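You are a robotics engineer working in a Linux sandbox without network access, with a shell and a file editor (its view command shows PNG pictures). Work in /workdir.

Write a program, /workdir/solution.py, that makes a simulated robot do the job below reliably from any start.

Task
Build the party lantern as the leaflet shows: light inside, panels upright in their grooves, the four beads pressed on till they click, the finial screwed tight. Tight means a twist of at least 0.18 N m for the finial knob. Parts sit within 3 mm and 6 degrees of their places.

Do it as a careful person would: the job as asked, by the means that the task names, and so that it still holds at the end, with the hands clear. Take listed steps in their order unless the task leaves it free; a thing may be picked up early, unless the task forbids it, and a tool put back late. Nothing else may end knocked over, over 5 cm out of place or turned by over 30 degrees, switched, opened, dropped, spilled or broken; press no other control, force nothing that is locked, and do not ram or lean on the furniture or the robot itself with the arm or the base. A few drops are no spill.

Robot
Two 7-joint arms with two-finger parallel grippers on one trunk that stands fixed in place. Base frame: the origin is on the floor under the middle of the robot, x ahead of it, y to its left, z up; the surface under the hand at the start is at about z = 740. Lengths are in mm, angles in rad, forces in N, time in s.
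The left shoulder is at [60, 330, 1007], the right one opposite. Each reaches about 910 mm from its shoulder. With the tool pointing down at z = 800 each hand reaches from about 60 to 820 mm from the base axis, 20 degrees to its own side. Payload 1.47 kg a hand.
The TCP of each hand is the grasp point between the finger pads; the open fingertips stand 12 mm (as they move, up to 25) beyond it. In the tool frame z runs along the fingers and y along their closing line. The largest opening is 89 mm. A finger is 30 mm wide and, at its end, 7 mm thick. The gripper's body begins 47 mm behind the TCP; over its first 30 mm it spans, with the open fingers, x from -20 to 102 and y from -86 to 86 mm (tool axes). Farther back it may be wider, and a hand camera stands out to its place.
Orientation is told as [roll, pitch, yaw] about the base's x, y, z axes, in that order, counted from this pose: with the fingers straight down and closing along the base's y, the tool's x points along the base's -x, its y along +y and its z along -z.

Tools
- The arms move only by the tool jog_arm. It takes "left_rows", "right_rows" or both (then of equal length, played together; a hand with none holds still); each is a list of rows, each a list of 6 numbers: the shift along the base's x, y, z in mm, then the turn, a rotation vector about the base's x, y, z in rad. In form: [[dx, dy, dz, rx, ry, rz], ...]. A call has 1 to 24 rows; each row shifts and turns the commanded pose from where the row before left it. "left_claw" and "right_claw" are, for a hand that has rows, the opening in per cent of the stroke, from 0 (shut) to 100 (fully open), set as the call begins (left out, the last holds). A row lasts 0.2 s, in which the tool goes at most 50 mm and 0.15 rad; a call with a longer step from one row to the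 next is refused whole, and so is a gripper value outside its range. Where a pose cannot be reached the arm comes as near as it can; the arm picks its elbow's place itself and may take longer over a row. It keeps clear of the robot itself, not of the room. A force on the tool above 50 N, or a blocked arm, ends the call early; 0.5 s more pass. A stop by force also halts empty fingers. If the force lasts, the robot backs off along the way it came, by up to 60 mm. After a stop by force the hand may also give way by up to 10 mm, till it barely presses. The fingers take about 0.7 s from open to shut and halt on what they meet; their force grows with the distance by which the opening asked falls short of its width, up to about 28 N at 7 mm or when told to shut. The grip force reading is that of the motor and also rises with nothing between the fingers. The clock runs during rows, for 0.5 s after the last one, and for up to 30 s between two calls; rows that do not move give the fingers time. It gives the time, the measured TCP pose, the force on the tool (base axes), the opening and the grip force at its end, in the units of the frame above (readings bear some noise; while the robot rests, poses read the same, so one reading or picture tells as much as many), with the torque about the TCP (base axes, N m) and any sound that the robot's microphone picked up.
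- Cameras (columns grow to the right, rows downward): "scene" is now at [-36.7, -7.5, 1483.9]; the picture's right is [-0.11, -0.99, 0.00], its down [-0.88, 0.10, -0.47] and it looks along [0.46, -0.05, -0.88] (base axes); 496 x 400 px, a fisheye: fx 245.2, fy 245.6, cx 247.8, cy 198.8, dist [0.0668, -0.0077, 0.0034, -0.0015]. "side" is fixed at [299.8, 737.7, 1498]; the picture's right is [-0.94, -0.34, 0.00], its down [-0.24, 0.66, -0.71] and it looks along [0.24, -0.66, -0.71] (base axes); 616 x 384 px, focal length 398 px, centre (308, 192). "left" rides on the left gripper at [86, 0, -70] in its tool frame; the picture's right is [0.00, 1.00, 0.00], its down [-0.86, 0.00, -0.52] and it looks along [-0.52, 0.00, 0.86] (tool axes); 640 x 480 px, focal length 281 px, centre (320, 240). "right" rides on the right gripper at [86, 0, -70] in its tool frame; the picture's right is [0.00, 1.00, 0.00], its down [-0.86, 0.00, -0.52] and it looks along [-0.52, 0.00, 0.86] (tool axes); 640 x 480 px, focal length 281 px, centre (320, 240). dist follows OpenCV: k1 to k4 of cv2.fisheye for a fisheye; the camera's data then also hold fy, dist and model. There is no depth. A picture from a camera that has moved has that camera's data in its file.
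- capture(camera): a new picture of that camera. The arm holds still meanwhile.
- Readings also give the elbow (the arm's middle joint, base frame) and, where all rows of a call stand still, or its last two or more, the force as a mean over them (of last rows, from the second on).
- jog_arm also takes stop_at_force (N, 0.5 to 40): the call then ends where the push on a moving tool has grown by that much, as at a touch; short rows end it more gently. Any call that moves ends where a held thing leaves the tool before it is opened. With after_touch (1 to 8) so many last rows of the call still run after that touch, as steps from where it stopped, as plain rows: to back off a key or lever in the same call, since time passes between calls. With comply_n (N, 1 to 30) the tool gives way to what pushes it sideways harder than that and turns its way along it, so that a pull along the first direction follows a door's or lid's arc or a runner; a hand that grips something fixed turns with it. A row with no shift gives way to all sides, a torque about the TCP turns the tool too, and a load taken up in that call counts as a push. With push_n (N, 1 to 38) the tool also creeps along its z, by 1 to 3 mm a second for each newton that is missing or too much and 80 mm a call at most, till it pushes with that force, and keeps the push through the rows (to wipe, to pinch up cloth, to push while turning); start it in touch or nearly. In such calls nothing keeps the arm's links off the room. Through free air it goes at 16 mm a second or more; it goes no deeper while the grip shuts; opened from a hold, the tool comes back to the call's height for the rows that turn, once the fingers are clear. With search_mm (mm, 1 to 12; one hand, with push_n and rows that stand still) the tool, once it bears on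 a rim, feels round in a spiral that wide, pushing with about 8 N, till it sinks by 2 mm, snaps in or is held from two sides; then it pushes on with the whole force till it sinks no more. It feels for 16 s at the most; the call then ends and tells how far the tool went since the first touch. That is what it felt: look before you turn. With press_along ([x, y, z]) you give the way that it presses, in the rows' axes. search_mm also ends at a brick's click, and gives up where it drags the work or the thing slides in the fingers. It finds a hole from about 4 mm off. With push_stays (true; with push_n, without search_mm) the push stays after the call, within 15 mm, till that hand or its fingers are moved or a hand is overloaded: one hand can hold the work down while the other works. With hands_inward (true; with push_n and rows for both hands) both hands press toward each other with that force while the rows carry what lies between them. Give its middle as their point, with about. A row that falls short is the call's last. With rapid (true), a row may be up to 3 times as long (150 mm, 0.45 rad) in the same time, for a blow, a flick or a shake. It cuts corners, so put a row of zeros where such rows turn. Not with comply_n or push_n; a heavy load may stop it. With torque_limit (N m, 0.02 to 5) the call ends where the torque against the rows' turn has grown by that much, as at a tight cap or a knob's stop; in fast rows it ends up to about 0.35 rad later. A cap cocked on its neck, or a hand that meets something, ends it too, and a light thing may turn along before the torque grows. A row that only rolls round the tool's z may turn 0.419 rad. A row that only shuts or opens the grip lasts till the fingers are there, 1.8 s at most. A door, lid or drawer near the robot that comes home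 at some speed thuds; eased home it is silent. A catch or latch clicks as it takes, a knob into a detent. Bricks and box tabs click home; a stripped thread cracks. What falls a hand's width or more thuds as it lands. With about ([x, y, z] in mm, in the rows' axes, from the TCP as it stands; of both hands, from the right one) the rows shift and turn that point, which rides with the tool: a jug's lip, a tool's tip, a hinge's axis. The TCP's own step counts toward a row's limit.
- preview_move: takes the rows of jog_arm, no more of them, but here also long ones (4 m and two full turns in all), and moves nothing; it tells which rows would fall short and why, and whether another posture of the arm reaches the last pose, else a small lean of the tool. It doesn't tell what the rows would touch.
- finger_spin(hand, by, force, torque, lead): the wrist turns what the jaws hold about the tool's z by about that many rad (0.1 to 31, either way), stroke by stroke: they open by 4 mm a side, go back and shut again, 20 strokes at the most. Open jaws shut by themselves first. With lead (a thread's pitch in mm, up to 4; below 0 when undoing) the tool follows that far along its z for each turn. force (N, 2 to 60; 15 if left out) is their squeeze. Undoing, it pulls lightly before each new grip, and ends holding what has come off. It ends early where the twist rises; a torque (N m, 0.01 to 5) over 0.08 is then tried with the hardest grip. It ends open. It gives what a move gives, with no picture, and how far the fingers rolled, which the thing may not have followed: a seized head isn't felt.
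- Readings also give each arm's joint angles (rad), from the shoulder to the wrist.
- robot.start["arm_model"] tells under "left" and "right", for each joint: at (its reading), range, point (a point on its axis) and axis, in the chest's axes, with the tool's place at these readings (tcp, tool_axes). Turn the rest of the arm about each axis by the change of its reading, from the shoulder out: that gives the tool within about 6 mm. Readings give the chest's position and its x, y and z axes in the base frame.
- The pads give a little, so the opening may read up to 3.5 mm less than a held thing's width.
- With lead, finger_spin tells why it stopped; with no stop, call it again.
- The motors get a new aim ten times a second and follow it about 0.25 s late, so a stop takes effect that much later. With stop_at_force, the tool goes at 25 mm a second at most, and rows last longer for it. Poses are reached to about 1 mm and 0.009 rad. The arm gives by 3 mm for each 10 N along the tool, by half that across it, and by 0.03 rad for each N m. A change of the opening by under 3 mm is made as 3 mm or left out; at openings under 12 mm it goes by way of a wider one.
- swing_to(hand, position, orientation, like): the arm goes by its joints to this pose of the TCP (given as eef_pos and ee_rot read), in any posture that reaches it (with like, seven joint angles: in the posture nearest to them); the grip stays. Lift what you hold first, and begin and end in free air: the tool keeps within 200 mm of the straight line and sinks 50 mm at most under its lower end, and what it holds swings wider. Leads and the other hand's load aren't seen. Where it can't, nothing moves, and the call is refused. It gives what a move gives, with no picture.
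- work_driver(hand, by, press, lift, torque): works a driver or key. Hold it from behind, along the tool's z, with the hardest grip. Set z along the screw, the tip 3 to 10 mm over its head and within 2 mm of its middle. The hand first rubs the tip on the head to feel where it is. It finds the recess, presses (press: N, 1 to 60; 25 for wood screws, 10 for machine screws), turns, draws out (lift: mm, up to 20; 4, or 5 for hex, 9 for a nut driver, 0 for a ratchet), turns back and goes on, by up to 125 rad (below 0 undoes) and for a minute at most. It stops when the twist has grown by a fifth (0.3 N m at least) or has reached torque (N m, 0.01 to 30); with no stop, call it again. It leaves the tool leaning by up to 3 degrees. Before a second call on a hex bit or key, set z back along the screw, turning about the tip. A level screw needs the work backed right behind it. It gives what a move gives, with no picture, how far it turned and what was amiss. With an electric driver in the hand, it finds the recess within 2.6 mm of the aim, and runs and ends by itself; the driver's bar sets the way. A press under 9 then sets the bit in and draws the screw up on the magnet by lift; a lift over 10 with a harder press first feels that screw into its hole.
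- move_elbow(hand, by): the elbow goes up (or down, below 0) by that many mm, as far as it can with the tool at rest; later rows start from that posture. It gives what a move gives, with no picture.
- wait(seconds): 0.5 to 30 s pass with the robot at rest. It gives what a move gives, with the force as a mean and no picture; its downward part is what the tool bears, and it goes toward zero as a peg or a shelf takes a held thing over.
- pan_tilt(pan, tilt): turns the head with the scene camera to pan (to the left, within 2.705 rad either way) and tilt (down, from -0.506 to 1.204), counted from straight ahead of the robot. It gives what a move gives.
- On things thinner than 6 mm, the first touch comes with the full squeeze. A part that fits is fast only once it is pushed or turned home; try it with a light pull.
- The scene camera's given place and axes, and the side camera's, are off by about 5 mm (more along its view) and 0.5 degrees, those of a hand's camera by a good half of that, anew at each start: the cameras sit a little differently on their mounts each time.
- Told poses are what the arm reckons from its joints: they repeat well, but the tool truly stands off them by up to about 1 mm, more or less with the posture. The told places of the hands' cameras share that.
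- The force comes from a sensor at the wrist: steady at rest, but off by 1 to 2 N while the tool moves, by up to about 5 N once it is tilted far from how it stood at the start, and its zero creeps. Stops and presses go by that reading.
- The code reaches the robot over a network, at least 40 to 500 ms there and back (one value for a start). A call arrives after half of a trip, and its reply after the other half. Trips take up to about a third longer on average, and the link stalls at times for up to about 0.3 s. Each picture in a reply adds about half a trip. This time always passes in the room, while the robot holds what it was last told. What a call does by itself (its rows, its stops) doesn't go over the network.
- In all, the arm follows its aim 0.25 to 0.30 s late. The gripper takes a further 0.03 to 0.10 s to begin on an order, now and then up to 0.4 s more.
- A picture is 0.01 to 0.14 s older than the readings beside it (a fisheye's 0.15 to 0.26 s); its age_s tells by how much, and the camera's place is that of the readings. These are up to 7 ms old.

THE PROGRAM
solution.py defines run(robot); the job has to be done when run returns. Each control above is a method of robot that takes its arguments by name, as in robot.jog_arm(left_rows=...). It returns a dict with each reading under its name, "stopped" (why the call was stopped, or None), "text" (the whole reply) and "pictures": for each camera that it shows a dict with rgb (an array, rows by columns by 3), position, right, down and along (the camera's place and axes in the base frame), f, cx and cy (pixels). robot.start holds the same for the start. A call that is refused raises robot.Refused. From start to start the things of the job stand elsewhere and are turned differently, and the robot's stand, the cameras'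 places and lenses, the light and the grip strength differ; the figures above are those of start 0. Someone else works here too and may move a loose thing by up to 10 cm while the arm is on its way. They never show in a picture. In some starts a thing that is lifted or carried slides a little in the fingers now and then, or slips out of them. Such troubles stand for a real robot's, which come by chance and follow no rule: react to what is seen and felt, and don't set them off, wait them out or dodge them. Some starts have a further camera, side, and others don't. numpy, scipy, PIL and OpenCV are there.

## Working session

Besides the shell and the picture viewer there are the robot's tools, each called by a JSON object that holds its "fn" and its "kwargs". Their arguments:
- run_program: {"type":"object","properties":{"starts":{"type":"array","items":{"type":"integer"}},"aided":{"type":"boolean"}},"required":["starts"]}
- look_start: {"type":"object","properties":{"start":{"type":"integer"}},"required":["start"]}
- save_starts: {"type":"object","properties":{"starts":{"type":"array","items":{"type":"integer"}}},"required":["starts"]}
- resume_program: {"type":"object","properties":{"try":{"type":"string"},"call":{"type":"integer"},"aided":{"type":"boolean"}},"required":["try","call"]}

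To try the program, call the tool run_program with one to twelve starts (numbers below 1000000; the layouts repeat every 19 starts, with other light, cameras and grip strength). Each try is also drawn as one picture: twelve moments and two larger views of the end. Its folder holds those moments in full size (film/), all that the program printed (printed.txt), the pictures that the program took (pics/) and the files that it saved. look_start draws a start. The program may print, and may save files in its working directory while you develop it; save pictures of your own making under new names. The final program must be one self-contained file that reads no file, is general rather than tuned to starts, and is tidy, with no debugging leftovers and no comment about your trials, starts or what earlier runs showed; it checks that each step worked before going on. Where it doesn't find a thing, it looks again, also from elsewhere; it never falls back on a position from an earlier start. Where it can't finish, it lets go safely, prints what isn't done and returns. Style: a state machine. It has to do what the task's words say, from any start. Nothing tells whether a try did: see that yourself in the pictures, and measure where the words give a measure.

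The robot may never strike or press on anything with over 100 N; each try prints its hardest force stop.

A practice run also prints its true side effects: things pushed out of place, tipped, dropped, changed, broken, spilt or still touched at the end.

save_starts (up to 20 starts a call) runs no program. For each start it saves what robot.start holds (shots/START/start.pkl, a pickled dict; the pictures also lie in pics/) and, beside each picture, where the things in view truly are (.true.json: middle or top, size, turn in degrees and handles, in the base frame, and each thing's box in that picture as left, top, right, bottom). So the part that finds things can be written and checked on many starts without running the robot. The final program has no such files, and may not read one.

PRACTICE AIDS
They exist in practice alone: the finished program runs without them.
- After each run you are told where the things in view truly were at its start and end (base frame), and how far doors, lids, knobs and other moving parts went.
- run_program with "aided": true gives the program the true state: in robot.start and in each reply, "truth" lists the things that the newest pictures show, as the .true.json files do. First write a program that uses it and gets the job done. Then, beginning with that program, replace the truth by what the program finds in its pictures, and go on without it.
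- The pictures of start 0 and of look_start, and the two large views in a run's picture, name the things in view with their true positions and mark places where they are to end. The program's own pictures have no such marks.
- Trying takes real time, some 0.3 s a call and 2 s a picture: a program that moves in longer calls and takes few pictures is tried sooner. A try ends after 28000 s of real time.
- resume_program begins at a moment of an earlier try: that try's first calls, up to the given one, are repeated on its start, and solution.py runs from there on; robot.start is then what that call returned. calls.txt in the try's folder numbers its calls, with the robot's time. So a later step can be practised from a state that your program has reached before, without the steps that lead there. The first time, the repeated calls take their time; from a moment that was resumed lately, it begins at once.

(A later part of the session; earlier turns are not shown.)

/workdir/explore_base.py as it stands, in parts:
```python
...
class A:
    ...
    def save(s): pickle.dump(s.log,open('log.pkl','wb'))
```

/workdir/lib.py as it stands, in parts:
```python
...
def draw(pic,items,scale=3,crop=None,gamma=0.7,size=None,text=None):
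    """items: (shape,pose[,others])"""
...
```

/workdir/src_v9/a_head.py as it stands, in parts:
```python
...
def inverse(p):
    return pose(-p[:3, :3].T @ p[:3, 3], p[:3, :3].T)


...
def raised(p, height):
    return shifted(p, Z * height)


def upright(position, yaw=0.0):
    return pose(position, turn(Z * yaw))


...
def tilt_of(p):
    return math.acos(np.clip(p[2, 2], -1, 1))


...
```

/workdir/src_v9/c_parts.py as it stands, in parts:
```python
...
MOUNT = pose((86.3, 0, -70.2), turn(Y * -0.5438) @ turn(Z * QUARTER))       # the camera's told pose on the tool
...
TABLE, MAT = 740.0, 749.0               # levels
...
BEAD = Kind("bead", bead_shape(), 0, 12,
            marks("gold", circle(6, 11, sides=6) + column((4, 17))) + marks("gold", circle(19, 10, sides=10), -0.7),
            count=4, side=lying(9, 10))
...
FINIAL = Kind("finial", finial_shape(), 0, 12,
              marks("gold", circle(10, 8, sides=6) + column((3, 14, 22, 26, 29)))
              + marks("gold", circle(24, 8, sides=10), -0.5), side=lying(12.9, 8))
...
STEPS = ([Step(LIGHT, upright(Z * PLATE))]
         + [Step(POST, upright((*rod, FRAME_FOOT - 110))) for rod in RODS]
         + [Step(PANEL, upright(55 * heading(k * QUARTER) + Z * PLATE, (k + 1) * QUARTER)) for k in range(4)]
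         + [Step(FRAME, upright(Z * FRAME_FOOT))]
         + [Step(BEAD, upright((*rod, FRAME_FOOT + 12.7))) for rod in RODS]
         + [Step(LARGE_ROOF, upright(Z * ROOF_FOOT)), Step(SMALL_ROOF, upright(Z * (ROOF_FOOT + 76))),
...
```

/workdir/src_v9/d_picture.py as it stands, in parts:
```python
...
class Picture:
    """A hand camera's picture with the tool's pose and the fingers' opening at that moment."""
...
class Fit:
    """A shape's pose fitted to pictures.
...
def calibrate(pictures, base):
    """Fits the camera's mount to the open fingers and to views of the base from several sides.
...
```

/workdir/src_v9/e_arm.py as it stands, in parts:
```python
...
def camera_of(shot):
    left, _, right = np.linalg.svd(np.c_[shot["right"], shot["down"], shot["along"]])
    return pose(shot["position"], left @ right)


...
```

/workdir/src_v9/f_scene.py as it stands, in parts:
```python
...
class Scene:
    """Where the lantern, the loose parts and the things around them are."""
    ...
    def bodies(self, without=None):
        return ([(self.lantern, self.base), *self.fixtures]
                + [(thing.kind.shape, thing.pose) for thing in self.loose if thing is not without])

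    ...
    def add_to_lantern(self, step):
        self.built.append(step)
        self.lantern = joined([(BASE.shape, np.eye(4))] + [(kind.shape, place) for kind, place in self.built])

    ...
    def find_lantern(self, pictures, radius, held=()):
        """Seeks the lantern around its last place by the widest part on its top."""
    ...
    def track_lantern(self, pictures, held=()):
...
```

View /workdir/runs/026_start102/film.png

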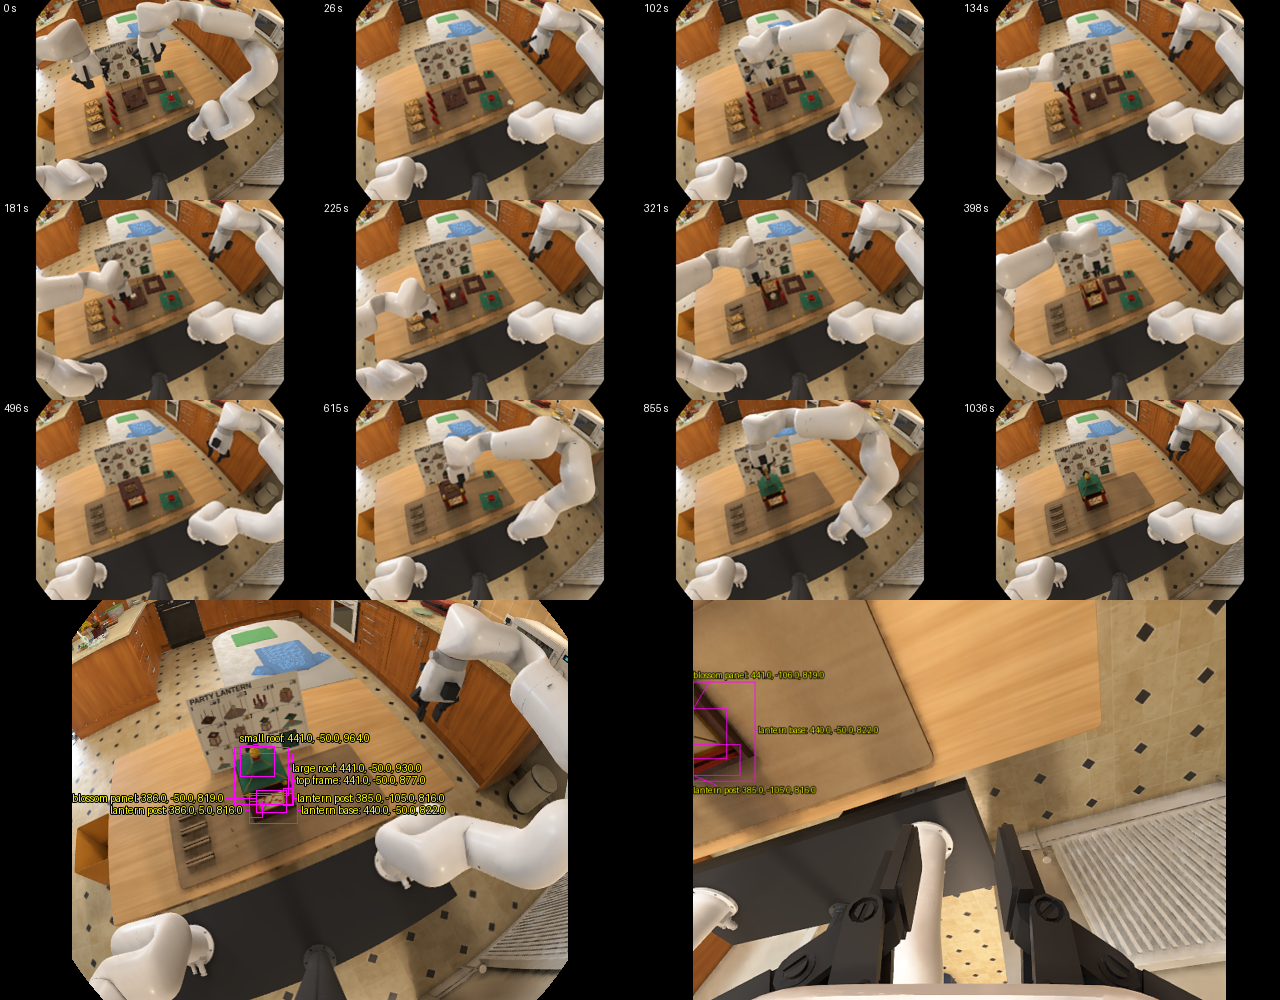

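```bash
cd /workdir && ls runs/026_start100/pics | tail -4; cat runs/026_start100/pics/$(ls runs/026_start100/pics | grep json | tail -1) | cut -c1-400; cat > t42.py <<'E'
"""measures finial and beads in the pictures of a final-build run"""
from lib import *
from lib import _Im
import glob
ims=[]
for d in sorted(glob.glob(f'runs/{sys.argv[1]}_start*')):
    F=sorted((f for f in glob.glob(d+'/pics/*.png') if '/000_' not in f),key=lambda f:int(f.split('/')[-1].split('_')[0]))
    def load(f,op,mount=MOUNT):
        s=json.load(open(f[:-3]+'json')); s['rgb']=np.array(_Im.open(f).convert('RGB')); return Picture(s,camera_of(s)@inverse(MOUNT),mount,op)
    side=lambda f:'left' if 'left' in f else 'right'
    M={}
    for h in ('left','right'):
        fs=[f for f in F if side(f)==h]; best=(0,)
        for k in range(0,7):
            ps=[load(f,88.7) for f in fs[k:k+3]]; sc=Scene(); sc.base=upright((*ps[-1].tool[:2,3],MAT))
            if not sc.find_lantern(ps[-1:],200): continue
            b,s=calibrate(ps,sc.base)
            if s>0.5: M[h]=ps[0].mount; break
    p=load(F[-1],39.8,M[side(F[-1])]); sc=Scene(); sc.base=upright((*p.tool[:2,3],MAT))
    for st in STEPS[:-1]: sc.built.append(st)
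    sc.built.pop(); sc.add_to_lantern(STEPS[-2]); ok=sc.find_lantern([p],60) and sc.track_lantern([p])
    place=sc.base@STEPS[-1].place; f=max((Fit(FINIAL.shape,raised(place,h),[p],[.5,.5,3,.01,.01,.02],sc.bodies()) for h in (0,4,8)),key=lambda f:f.support)
    out=f'{d[5:]} finial off {(inverse(place)@f.pose)[:3,3].round(1)} tilt {math.degrees(tilt_of(f.pose)):.1f} support {f.support:.2f}'
    ims.append(draw(p,[(FINIAL.shape,f.pose)],size=200,crop=[200,20,440,260],text=d[9:]))
    # the last picture that shows all four beads
    base=sc.base; sc=Scene(); sc.base=base; sc.built=list(STEPS[:9]); sc.add_to_lantern(STEPS[9]); best=None
    for g in F[::-1][3:40]:
        q=load(g,32,M[side(g)])
        if np.hypot(*(q.tool[:2,3]-base[:2,3]))>110 or not 930<q.tool[2,3]<990: continue
        sc.base=base
        if not sc.track_lantern([q]): continue
        fits=[max((Fit(BEAD.shape,raised(sc.base@st.place,h),[q],[.5,.5,3,.01,.01,.02],sc.bodies()) for h in (0,4)),key=lambda f:f.support) for st in STEPS[10:14]]
        n=sum(f.support>.5 for f in fits)
        if best is None or n>best[0]: best=(n,q,fits,sc.base)
        if n>=3: break
    n,q,fits,b=best
    out+=' | beads dz '+' '.join('%.1f(%.2f)'%((inverse(b@st.place)@f.pose)[2,3],f.support) if f.count>10 else 'hidden' for f,st in zip(fits,STEPS[10:14]))
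    ims.append(draw(q,[(BEAD.shape,f.pose) for f in fits],size=266,crop=[0,0,640,480]))
    print(out,flush=True)
rows=[np.hstack(ims[i:i+6]) for i in range(0,len(ims),6)]
_Im.fromarray(np.vstack(rows)).save(f'v/end{sys.argv[1]}.png')
E
timeout 570 python3 t42.py 026
```

```text
524_right.json
524_right.png
536_right.json
536_right.png
{"position": [508.1, -105.2, 1132.2], "right": [-0.6305, -0.7762, -0.0023], "down": [-0.662, 0.5363, 0.5235], "along": [-0.4052, 0.3316, -0.852], "f": 281.0, "cx": 320.0, "cy": 240.0, "age_s": 0.05}
026_start100 finial off [ 0.4 -0.4  2.9] tilt 0.0 support 0.69 | beads dz -3.5(0.66) 0.3(0.75) -0.8(0.66) 0.5(0.81)
026_start101 finial off [-0.   0.7  2. ] tilt 0.2 support 0.86 | beads dz 1.4(0.94) 0.8(0.84) 0.6(0.72) 1.4(0.94)
026_start102 finial off [0.2 0.5 2.1] tilt 0.1 support 0.85 | beads dz 1.0(0.75) 0.8(0.81) 1.2(0.81) 1.2(0.91)
026_start103 finial off [-0.   0.2  0.8] tilt 0.3 support 0.71 | beads dz 1.3(0.88) 0.3(0.90) 0.2(0.84) 0.8(0.95)
026_start104 finial off [ 0.1 -0.3  0.9] tilt 0.6 support 0.76 | beads dz -0.1(0.83) 0.2(0.82) 0.0(0.91) -0.7(0.84)
026_start105 finial off [ 0.1 -0.4  1.7] tilt 0.3 support 0.72 | beads dz 0.9(0.85) 0.4(0.90) hidden 0.9(0.94)
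026_start106 finial off [0.6 0.4 1.5] tilt 0.3 support 0.92 | beads dz 2.1(0.90) -0.5(0.82) -0.0(0.93) 2.1(0.94)
026_start107 finial off [-0.1 -0.1 -1.2] tilt 0.2 support 0.72 | beads dz 1.1(0.93) hidden 0.2(0.75) 1.2(0.95)
026_start108 finial off [0.4 0.2 1.4] tilt 0.1 support 0.88 | beads dz -0.1(0.85) 0.4(0.88) -0.0(0.79) 1.1(0.93)
026_start109 finial off [ 0.4 -0.5  1.3] tilt 0.4 support 0.78 | beads dz -0.3(0.62) hidden 0.3(0.86) 0.1(0.77)
026_start110 finial off [-0.1  0.4  1.4] tilt 0.3 support 0.86 | beads dz 3.9(0.90) 0.7(0.89) 0.1(0.93) -0.4(0.95)
026_start111 finial off [-0.  -0.1  0.5] tilt 0.4 support 0.82 | beads dz -0.1(0.85) -0.1(0.90) -0.6(0.89) -0.5(0.95)
```

```bash
cd /workdir; md5sum solution.py final_v9.py; wc -l solution.py; ls; ls v | tail -20
```

```text
fa9de15afda537f32c92ff490ddb5eb3  solution.py
fa9de15afda537f32c92ff490ddb5eb3  final_v9.py
2418 solution.py
build.py
cal1.py
cal2.py
cal3.py
cal9.pkl
colstat.py
dims.py
e1.py
e2.py
e3.py
ed.py
ex1.py
ex2.py
ex3.py
ex4.py
ex5.py
explore_base.py
final_v9.py
fit1.py
fit2.py
lg.py
lib.py
mk_ex.py
mkdrops.py
mont.py
mounts.pkl
o1.txt
ortho.py
parts_fit.py
pics
runs
shots
show.py
solution.py
src
src_old
src_v2
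src_v3
src_v4
src_v5
src_v6
src_v7
src_v8
src_v9
start0
t1.py
t10.py
t11.py
t12.py
t13.py
t14.py
t15.py
t16.py
t17.py
t18.py
t19.py
t2.py
t20.py
t21.py
t22.py
t23.py
t24.py
t25.py
t26.py
t27.py
t28.py
t29.py
t3.py
t30.py
t31.py
t32.py
t33.py
t34.py
t35.py
t36.py
t37.py
t38.py
t39.py
t4.py
t40.py
t41.py
t42.py
t5.py
t6.py
t7.py
t8.py
t9.py
t_cal.py
t_plan.py
t_run.py
tt.py
tt2.py
v
x_drops.py
x_drops22.py
x_flip.py
x_posts.py
x_press.py
z.py
zz.py
a.png
b.png
end026.png
m.png
t24a.txt
t24b.txt
```

View /workdir/v/end026.png

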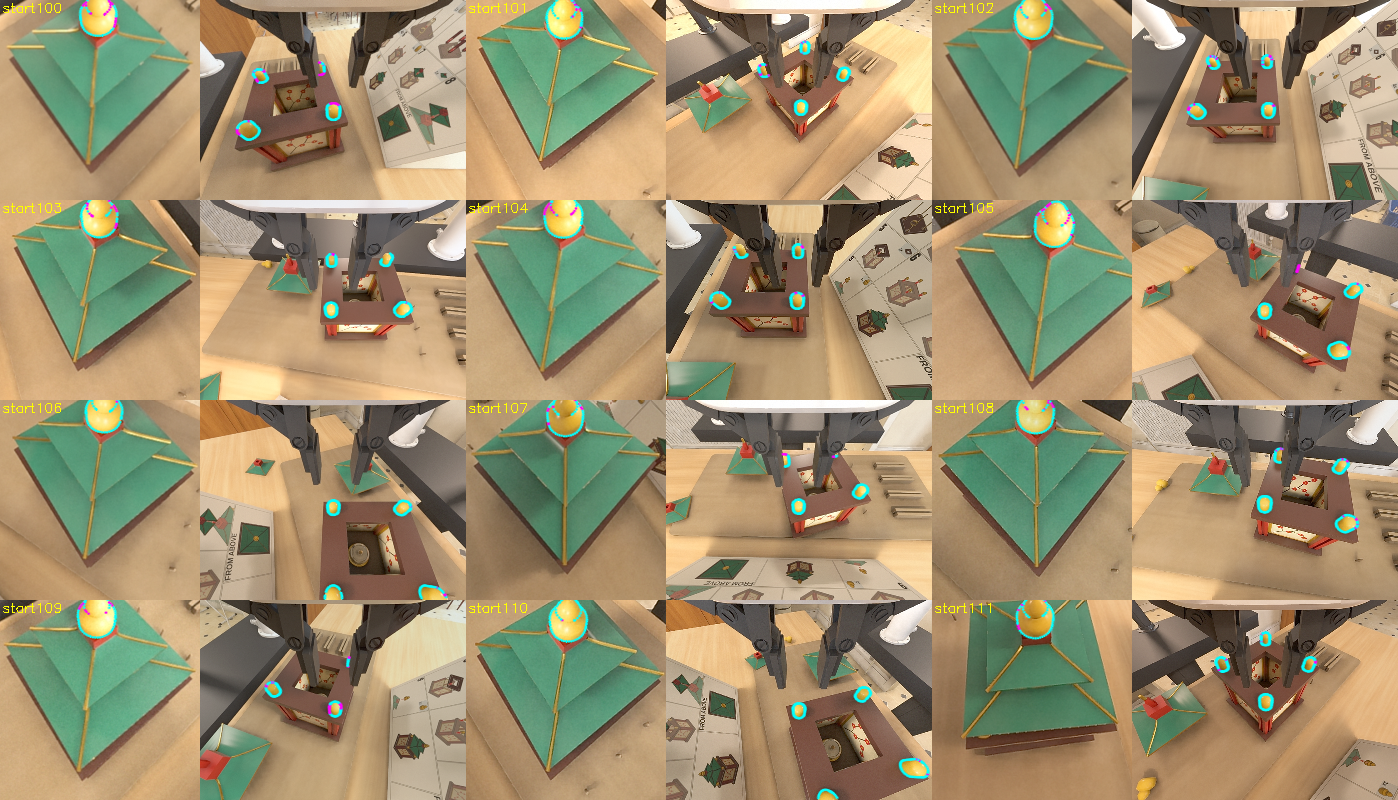

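```bash
cd /workdir; cat t42.py; ls runs | tail -16; ls runs/$(ls runs | tail -1) | head -30
```

```text
"""measures finial and beads in the pictures of a final-build run"""
from lib import *
from lib import _Im
import glob
ims=[]
for d in sorted(glob.glob(f'runs/{sys.argv[1]}_start*')):
    F=sorted((f for f in glob.glob(d+'/pics/*.png') if '/000_' not in f),key=lambda f:int(f.split('/')[-1].split('_')[0]))
    def load(f,op,mount=MOUNT):
        s=json.load(open(f[:-3]+'json')); s['rgb']=np.array(_Im.open(f).convert('RGB')); return Picture(s,camera_of(s)@inverse(MOUNT),mount,op)
    side=lambda f:'left' if 'left' in f else 'right'
    M={}
    for h in ('left','right'):
        fs=[f for f in F if side(f)==h]; best=(0,)
        for k in range(0,7):
            ps=[load(f,88.7) for f in fs[k:k+3]]; sc=Scene(); sc.base=upright((*ps[-1].tool[:2,3],MAT))
            if not sc.find_lantern(ps[-1:],200): continue
            b,s=calibrate(ps,sc.base)
            if s>0.5: M[h]=ps[0].mount; break
    p=load(F[-1],39.8,M[side(F[-1])]); sc=Scene(); sc.base=upright((*p.tool[:2,3],MAT))
    for st in STEPS[:-1]: sc.built.append(st)
    sc.built.pop(); sc.add_to_lantern(STEPS[-2]); ok=sc.find_lantern([p],60) and sc.track_lantern([p])
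    place=sc.base@STEPS[-1].place; f=max((Fit(FINIAL.shape,raised(place,h),[p],[.5,.5,3,.01,.01,.02],sc.bodies()) for h in (0,4,8)),key=lambda f:f.support)
    out=f'{d[5:]} finial off {(inverse(place)@f.pose)[:3,3].round(1)} tilt {math.degrees(tilt_of(f.pose)):.1f} support {f.support:.2f}'
    ims.append(draw(p,[(FINIAL.shape,f.pose)],size=200,crop=[200,20,440,260],text=d[9:]))
    # the last picture that shows all four beads
    base=sc.base; sc=Scene(); sc.base=base; sc.built=list(STEPS[:9]); sc.add_to_lantern(STEPS[9]); best=None
    for g in F[::-1][3:40]:
        q=load(g,32,M[side(g)])
        if np.hypot(*(q.tool[:2,3]-base[:2,3]))>110 or not 930<q.tool[2,3]<990: continue
        sc.base=base
        if not sc.track_lantern([q]): continue
        fits=[max((Fit(BEAD.shape,raised(sc.base@st.place,h),[q],[.5,.5,3,.01,.01,.02],sc.bodies()) for h in (0,4)),key=lambda f:f.support) for st in STEPS[10:14]]
        n=sum(f.support>.5 for f in fits)
        if best is None or n>best[0]: best=(n,q,fits,sc.base)
        if n>=3: break
    n,q,fits,b=best
    out+=' | beads dz '+' '.join('%.1f(%.2f)'%((inverse(b@st.place)@f.pose)[2,3],f.support) if f.count>10 else 'hidden' for f,st in zip(fits,STEPS[10:14]))
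    ims.append(draw(q,[(BEAD.shape,f.pose) for f in fits],size=266,crop=[0,0,640,480]))
    print(out,flush=True)
rows=[np.hstack(ims[i:i+6]) for i in range(0,len(ims),6)]
_Im.fromarray(np.vstack(rows)).save(f'v/end{sys.argv[1]}.png')
025_start5
025_start6
025_start7
025_start9
026_start100
026_start101
026_start102
026_start103
026_start104
026_start105
026_start106
026_start107
026_start108
026_start109
026_start110
026_start111
calls.txt
film
film.png
pics
printed.txt
solution.py
```

```bash
cd /workdir; ls src; wc -l src/*; grep -n "def \|^class " solution.py | head -250
```

```text
a_head.py
b_shape.py
c_parts.py
d_picture.py
e_arm.py
f_scene.py
g_plan.py
h_build.py
z_dev.py
   117 src/a_head.py
   140 src/b_shape.py
   301 src/c_parts.py
   366 src/d_picture.py
   215 src/e_arm.py
   323 src/f_scene.py
   348 src/g_plan.py
   633 src/h_build.py
    77 src/z_dev.py
  2520 total
34:def unit(v):
38:def turn(vector):
42:def turn_of(matrix):
46:def pose(position=(0, 0, 0), axes=None):
54:def inverse(p):
58:def apply(p, points):
62:def shifted(p, shift):
66:def nudged(p, step, axes=np.eye(3)):
71:def step_between(a, b):
76:def gap_between(a, b):
82:def raised(p, height):
86:def upright(position, yaw=0.0):
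90:def yaw_of(p):
94:def tilt_of(p):
98:def rotation_onto(a, b):
103:def wrap(angle, period=FULL):
107:def heading(angle):
111:def apart(a, b):
116:def ramp(value, zero, one):
126:def box(x, y, z):
130:def square(half, z, centre=(0, 0)):
134:def circle(radius, z, centre=(0, 0), sides=24):
139:def turned(profile, centre=(0, 0), sides=24):
143:def spaced(a, b, spacing):
148:class Shape:
151:    def __init__(self, spacing=2.0):
157:    def edge(self, a, b, first, second, tone, rim, keep):
162:    def solid(self, points, tone, keep=lambda point: True):
180:    def rim(self, loop, face, tone, keep=lambda point: True):
187:    def add(self, other, at):
199:    def finish(self):
208:    def bottom(self, at):
212:    def nudged(self, at, step):
216:    def hides(self, eye, points):
234:    def distance(self, points, limit):
242:def joined(bodies):
250:def clearance(shape, at, other, there, limit):
266:def tip_reach(opening):
271:def finger_shape():
273:    def slab(half, faces, end, radius, back):
286:def palm_shape():
304:def finger_poses(tool, opening):
309:def hand_bodies(tool, opening):
316:def hand_shapes(opening):
330:def base_shape():
340:def light_shape():
347:def post_shape():
363:def panel_shape():
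369:def rack_shape():
375:def frame_shape():
386:def bead_shape():
390:def large_roof_shape():
402:def small_roof_shape():
409:def finial_shape():
416:def marks(tone, points, weight=1.0):
421:def border(half, z, along):
426:def column(heights, x=0.0, y=0.0):
430:def lying(radius, middle, axis=Y):
435:class Kind:
443:    def __init__(self, name, shape, period, core, signs, count=1, side=None, headings=None):
453:    def ways_to_lie(self, middle):
458:    def ways_to_lean(self):
463:    def twins(self, at):
472:    def nearest(self, at, like):
563:def tones_of(rgb):
579:class Picture:
582:    def __init__(self, shot, tool, mount, opening):
591:    def camera(self):
595:    def tones(self):
602:    def pixels(self, local):
606:    def shows(self, pixels, margin=3):
609:    def burnt_out(self, pixels):
613:    def hand(self):
618:def visible_edges(picture, shape, at, others):
651:def edge_profiles(picture, edges, pixels, normals, reach):
662:    def mean(values, shifts):
675:def find_edges(picture, edges, pixels, normals, reach):
685:def level_scores(picture, shape, at, others, poses):
700:class Match:
703:    def __init__(self, picture, shape, at, others, reach):
712:    def misses(self, to_camera):
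716:def solve(misses, weights, start, spread, scale, rounds=3):
729:def support_of(misses, weights):
734:class Fit:
741:    def __init__(self, shape, guess, pictures, spread, others=(), axes=np.eye(3), reaches=(8, 5, 3, 2)):
747:        def placed(v):
750:        def misses(v):
764:def calibrate(pictures, base):
775:    def adopt(v):
780:    def misses(v):
793:def outlines(picture, to_camera, shape):
801:class Evidence:
804:    def __init__(self, pictures, bodies):
808:    def cover(picture, bodies):
820:    def scores(self, signs, spots):
835:    def score(self, kind, at):
842:    def search(self, kind, spots, least=0.4, most=6, rests=None):
860:def blossom_poses(picture):
886:class Patches:
889:    def __init__(self, evidence, point):
904:    def compare(self, shape, at):
921:    def centred(self, shape, at):
929:class Trouble(Exception):
933:def camera_of(shot):
938:def lean_of(tool):
943:class Arm:
952:    def __init__(self, robot, side):
962:    def read(self, reply):
975:    def listen(self, reply):
978:    def picture(self, shot):
981:    def look(self):
991:    def pivot(self, tool):
997:    def span(self, tool):
1000:    def forearm(self, tool):
1008:    def bearing(self, tool):
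1012:    def twist_of(self, tool):
1016:    def posed(self, position, twist, lean=np.zeros(3)):
1020:    def parking(self):
1024:    def within_reach(self, tool):
1032:    def strain(self, tool):
1041:    def sweep(self, start, goal, twist, count=None):
1051:    def can_follow(self, way):
1057:    def jog(self, rows, opening=None, **options):
1068:    def follow(self, way, opening=None, **options):
1081:    def move(self, way, opening=None, exact=True):
1093:    def swing_to_parking(self):
1101:    def rise(self, opening=None):
1108:    def settle(self, held, goal, slack):
1117:    def lower(self, depth, force, careful=()):
1126:    def creep(self, depth, force):
1130:    def press(self, force, seconds, **options):
1134:    def set_fingers(self, opening):
1137:    def spin(self, angle, **options):
1147:class Thing:
1150:    def __init__(self, kind, at, sure):
1155:    def middle(self):
1159:def grid(centre, radius, step=4.0):
1166:class Scene:
1171:    def __init__(self):
1176:    def bodies(self, without=None):
1180:    def missing(self, kind):
1183:    def add_to_lantern(self, step):
1189:    def beyond_mat(self, points):
1196:    def ground(self, points, margin=0.0):
1201:    def headroom(self, shape, at, margin=0.0):
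1205:    def deck(self):
1209:    def spots(self, centre, radius):
1223:    def levels(self, point):
1230:    def at_rest(kind, at, level):
1240:    def stands_on_mat(self, kind, at):
1244:    def has_room(self, shape, at):
1252:    def fit_resting(self, kind, guess, pictures, others):
1275:    def fit_askew(kind, guess, pictures, others):
1283:    def identify(self, kind, guess, pictures, others, evidence):
1301:    def stray_panels(self, pictures, spots, thing):
1310:    def sightings(self, kind, pictures, spots, thing=None):
1328:    def find(self, kinds, pictures, spots):
1336:    def find_lantern(self, pictures, radius, held=()):
1349:    def find_store(self, pictures):
1363:    def find_leaflet(self, pictures):
1368:    def track(self, thing, picture):
1377:    def fit_held(self, kind, held, picture, carried):
1381:        def fitted(guess, swing):
1407:    def racks(self):
1410:    def rack_of(self, at):
1416:    def track_rack(self, near, picture, held):
1427:    def track_lantern(self, pictures, held=()):
1436:class Obstacles:
1439:    def __init__(self, bodies):
1444:    def room(self, bodies, limit):
1468:def holds_of(kind):
1494:def pinches():
1515:class Planner:
1518:    def __init__(self, scene, arms):
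1521:    def hand_over_to(self, arm):
1530:    def park(self, arm):
1537:    def obstacles(self, without=None):
1540:    def crowding(self, arm, tool, back, width, obstacles):
1554:    def ranked(arm, hold, ends):
1560:    def easiest(self, arm, hold, back, ranked, width, obstacles, banned=()):
1572:    def takings(thing, loosely):
1580:    def transfer(self, thing, holds, puts, seats, takings=None):
1619:    def beyond_reach(plan):
1634:    def free_spots(self, thing, most=5):
1651:    def to_lantern(self, thing, place):
1661:    def to_a_free_spot(self, thing, poses, takings=None, outlook=lambda part: 0.0):
1670:        def puts(hold):
1680:    def to_its_foot(self, thing):
1685:    def to_a_better_place(self, thing):
1690:        def outlook(part):
1700:    def out_of_a_corner(self, thing):
1706:    def to_a_rack(self, thing):
1717:        def puts(hold):
1722:    def plan(self, thing, place):
1729:    def overreach(self, shift=0.0):
1734:    def lantern_shift(self, thing=None):
1738:        def cost(shift):
1748:    def handle(self, shift):
1759:    def tips_at(self, point):
1769:    def route(self, arm, goal, opening):
1778:        def room(tool):
1791:    def view(self, arm, point, height, twist):
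1804:class Builder:
1811:    def __init__(self, robot):
1820:    def run(self):
1835:    def arm(self):
1839:    def step(self):
1843:    def width(self):
1847:    def held(self):
1852:    def held(self, at):
1856:    def clicked(self):
1859:    def may_draw(self):
1863:    def travel(self, arm, goal, opening=None, exact=True):
1867:    def look_at(self, point, height, twist=None, arm=None):
1876:    def look_again(self, point, height):
1880:    def seek(self, pictures, centre, radius):
1884:    def scan(self, point):
1892:    def lose(self, thing):
1897:    def holding(self):
1902:    def expect_held(self):
1906:    def see_held(self, carried=True):
1918:    def sees_lantern(self, picture):
1924:    def pick_pose(self):
1928:    def goal(self):
1936:    def short_by(self):
1940:    def in_place(self, at):
1946:    def left_at_place(self):
1951:    def let_go(self):
1961:    def begin(self):
1968:    def relocate(self):
1978:    def measure(self):
1996:    def take_stock(self):
2008:    def search(self):
2026:    def inspect(self):
2039:    def choose(self):
2067:    def make_room(self):
2072:        def gap(shape, at):
2087:    def draw_lantern(self):
2109:    def approach(self):
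2127:    def reach(self):
2147:    def grasp(self):
2171:    def carry(self):
2184:    def take_back(self):
2188:    def set_down(self):
2199:    def find_slot(self):
2214:    def line_up(self):
2231:    def enter(self):
2251:    def leave_in_rack(self):
2256:    def seat(self):
2276:    def click(self):
```

```bash
cd /workdir; for s in 100 107 110 105; do echo "=== $s"; cat runs/026_start$s/printed.txt; ls runs/026_start$s runs/026_start$s/film; wc -l runs/026_start$s/calls.txt; done; head -c 1500 runs/026_start107/calls.txt; echo; cat lib.py
```

```text
=== 100
The lantern is built.
runs/026_start100:
calls.txt
film
film.png
pics
printed.txt
solution.py

runs/026_start100/film:
00_0s.png
01_26s.png
02_92s.png
03_131s.png
04_163s.png
05_202s.png
06_258s.png
07_330s.png
08_409s.png
09_567s.png
10_704s.png
11_908s.png
491 runs/026_start100/calls.txt
=== 107
The lantern is built.
runs/026_start107:
calls.txt
film
film.png
pics
printed.txt
solution.py

runs/026_start107/film:
00_0s.png
01_27s.png
02_91s.png
03_128s.png
04_168s.png
05_214s.png
06_283s.png
07_354s.png
08_441s.png
09_547s.png
10_715s.png
11_950s.png
450 runs/026_start107/calls.txt
=== 110
reach: the fingers met something beside the bead
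The lantern is built.
runs/026_start110:
calls.txt
film
film.png
pics
printed.txt
solution.py

runs/026_start110/film:
00_0s.png
01_28s.png
02_93s.png
03_118s.png
04_169s.png
05_217s.png
06_305s.png
07_384s.png
08_538s.png
09_666s.png
10_918s.png
11_1031s.png
463 runs/026_start110/calls.txt
=== 105
The lantern is built.
runs/026_start105:
calls.txt
film
film.png
pics
printed.txt
solution.py

runs/026_start105/film:
00_0s.png
01_29s.png
02_94s.png
03_119s.png
04_169s.png
05_218s.png
06_318s.png
07_398s.png
08_552s.png
09_683s.png
10_930s.png
11_1026s.png
506 runs/026_start105/calls.txt
1 5.2 s jog_arm
2 6.3 s swing_to
3 9.6 s jog_arm
4 9.8 s capture
5 13.5 s jog_arm
6 13.8 s capture
7 17.7 s jog_arm
8 17.9 s capture
9 21.1 s jog_arm
10 21.3 s capture
11 23.4 s jog_arm
12 23.6 s capture
13 26.7 s jog_arm
14 30.6 s swing_to
15 36.0 s jog_arm
16 36.2 s capture
17 39.9 s jog_arm
18 40.1 s capture
19 44.0 s jog_arm
20 44.3 s capture
21 47.9 s jog_arm
22 48.1 s capture
23 50.2 s jog_arm
24 50.5 s capture
25 83.3 s jog_arm
26 83.6 s capture
27 87.3 s jog_arm
28 87.5 s capture
29 91.3 s preview_move
30 91.6 s preview_move
31 93.9 s jog_arm
32 94.1 s capture
33 95.2 s jog_arm
34 98.6 s jog_arm
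35 98.8 s capture
36 100.3 s jog_arm
37 102.2 s jog_arm
38 103.2 s jog_arm
39 103.4 s capture
40 108.5 s jog_arm
41 110.8 s jog_arm
42 111.0 s capture
43 112.3 s jog_arm
44 119.7 s jog_arm
45 120.8 s jog_arm
46 122.0 s jog_arm
47 122.2 s capture
48 128.4 s jog_arm
49 129.7 s swing_to
50 130.0 s preview_move
51 130.2 s preview_move
52 135.5 s jog_arm
53 135.7 s capture
54 136.8 s jog_arm
55 140.2 s jog_arm
56 140.4 s capture
57 141.7 s jog_arm
58 143.6 s jog_arm
59 144.6 s jog_arm
60 144.8 s capture
61 147.4 s jog_arm
62 149.5 s jog_arm
63 149.8 s capture
64 150.9 s jog_arm
65 159.3 s jog_arm
66 160.9 s jog_arm
67 162.1 s jog_arm
68 162.3 s capture
69 163.1 s preview_move
70 163.3 s preview_move
71 166.3 s jog_arm
72 166.5 s capture
73 168.4 s jog_arm
74 171.7 s jog_arm
75 171.9 s capture
76 173.2 s jog_arm
77 175.1 s jog_arm
78 176.1 s jog_arm
79 176.3 s capture
80 178.8 s jog
"""development: loads the sources as one module"""
import glob as _g, pickle, json, time, sys
for _f in sorted(_g.glob('/workdir/src/[a-y]_*.py')): exec(compile(open(_f).read(),_f,'exec'))
note=lambda *a:None
np.set_printoptions(suppress=True,linewidth=200,precision=2)
from mont import mont
def told_camera(p): 
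    u,_,v=np.linalg.svd(np.c_[p['right'],p['down'],p['along']]); return pose(p['position'],u@v)
def told_tool(d,h): return pose(d[h+'_eef_pos'],Rotation.from_euler('xyz',d[h+'_ee_rot']).as_matrix()@DOWN)
def load_log(path):
    L=pickle.load(open(path,'rb')); out=[]; M={}
    for n,h,p,d in L: M.setdefault(h,[]).append(inverse(told_tool(d,h))@told_camera(p))
    M={h:pose(np.mean([m[:3,3] for m in ms],0),Rotation.from_matrix([m[:3,:3] for m in ms]).mean().as_matrix()) for h,ms in M.items()}
    for n,h,p,d in L:
        q=Picture(p,told_camera(p)@inverse(M[h]),M[h],d[h+'_opening']); q.name=n; q.side=h; q.d=d; out.append(q)
    return out
def truth(s):
    T={}
    for t in json.load(open(f'/workdir/shots/{s%19}/pics/000_scene.true.json'))['things']: T.setdefault(t['name'],[]).append(t)
    return T
def project(pic,pts): return pic.pixels(apply(inverse(pic.camera),np.atleast_2d(pts)))
def brief(p): return '(%.1f,%.1f,%.1f y%.1f t%.1f)'%(*p[:3,3],math.degrees(yaw_of(p)),math.degrees(tilt_of(p)))
def draw(pic,items,scale=3,crop=None,gamma=0.7,size=None,text=None):
    """items: (shape,pose[,others])"""
    ms=[Match(pic,it[0],it[1],(list(it[2]) if len(it)>2 else [])+([] if it[0] is FINGER else pic.hand()),2) for it in items]
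    if crop is None:
        u=np.vstack([project(pic,apply(it[1],it[0].corners)) for it in items]); lo=np.maximum(u.min(0)-15,0); hi=np.minimum(u.max(0)+15,pic.size)
        if (hi-lo).min()<5: lo,hi=np.zeros(2),pic.size
        crop=[int(lo[0]),int(lo[1]),int(hi[0]),int(hi[1])]
    im=pic.rgb[crop[1]:crop[3],crop[0]:crop[2]]
    if size: scale=size/max(im.shape[:2])
    im=cv2.resize((255*(im/255)**gamma).astype('u1'),None,fx=scale,fy=scale,interpolation=cv2.INTER_CUBIC)
    for m in ms:
        for f,n,o,w in zip(m.found,m.normals,m.off,m.weights):
            q=((f-o*n-crop[:2]+.5)*scale-.5)*8
            cv2.circle(im,(int(q[0]),int(q[1])),9 if scale>1.5 else 5,(0,255,255) if abs(o)<1 and w>.15 else (255,0,255),-1,cv2.LINE_AA,3)
    im=np.ascontiguousarray(im[::-1,::-1])
    if text: cv2.putText(im,text,(2,12),0,.45,(255,255,0),1)
    return im
import re as _re, io as _io
from PIL import Image as _Im
class Run:
    """a try's saved states and pictures"""
    def __init__(s,name):
        s.dir=_g.glob(f'/workdir/runs/*{name}')[0]; s.S=pickle.load(open(s.dir+'/states.pkl','rb')); s.open={}; o={'left':88.7,'right':88.7}
        for l in open(s.dir+'/log.txt'):
            m=_re.match(r'(\d+) (?:jog_arm |finger_spin hand=)(left|right).* o([\d.]+) j7',l)
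            if m: o[m[2]]=float(m[3])
            m=_re.match(r'(\d+) capture camera=(left|right)',l)
            if m: s.open[int(m[1])]=(m[2],o[m[2]])
    def state(s,n,name=None):
        k=[k for k in s.S if k[0]<=n and (name is None or k[1]==name)][-1]
        K={k.name:k for k in (BASE,LIGHT,POST,PANEL,FRAME,BEAD,LARGE_ROOF,SMALL_ROOF,FINIAL,STORE,LEAFLET)}
        SH={'s:'+n:k.shape for n,k in K.items()}; SH.update({'h:'+k.name:v for k,v in HOLDERS.items()})
        class U(pickle.Unpickler):
            def persistent_load(u,i): return globals()[i[2:]] if i[:2]=='c:' else K[i[2:]] if i[:2]=='k:' else SH.get(i)
        b=U(_io.BytesIO(s.S[k])).load(); built,b.scene.built,b.scene.lantern=b.scene.built,[],BASE.shape
        b.scene.built=built[:-1]
        for a in b.arms: a.__dict__.setdefault('wound',False); a.__dict__.setdefault('offset',np.zeros(3))
        if built: b.scene.add_to_lantern(built[-1])
        return b
    def pic(s,n,b=None,raw=False):
        side,op=s.open[n]; b=b or s.state(10**6); arm=[a for a in b.arms if a.side==side][0]
        f=sorted((f for f in _g.glob(f'{s.dir}/pics/*.png') if '/000_' not in f),key=lambda f:int(f.split('/')[-1].split('_')[0]))[list(s.open).index(n)-len(s.open)]; assert side in f; shot=json.load(open(f[:-3]+'json')); shot['rgb']=np.array(_Im.open(f).convert('RGB'))
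        arm.opening=op; p=arm.picture(shot); p.side=side; p.n=n
        if s.dir.split('/')[-1]<'012' and not raw: p.mount=s.mount(side)
        return p
    def mount(s,side):
        """old runs: measured anew"""
        import os
        f=f'{s.dir}/mount_{side}.npy'
        if not os.path.exists(f):
            ns=[n for n in s.open if s.open[n][0]==side][:3]; ps=[s.pic(n,raw=True) for n in ns]
            for p in ps: p.mount=MOUNT
            calibrate(ps,s.state(30).scene.base); np.save(f,ps[0].mount)
        return np.load(f)
    def pics(s,a,b):
        st=s.state(10**6); return [s.pic(n,st) for n in s.open if a<=n<=b]
```

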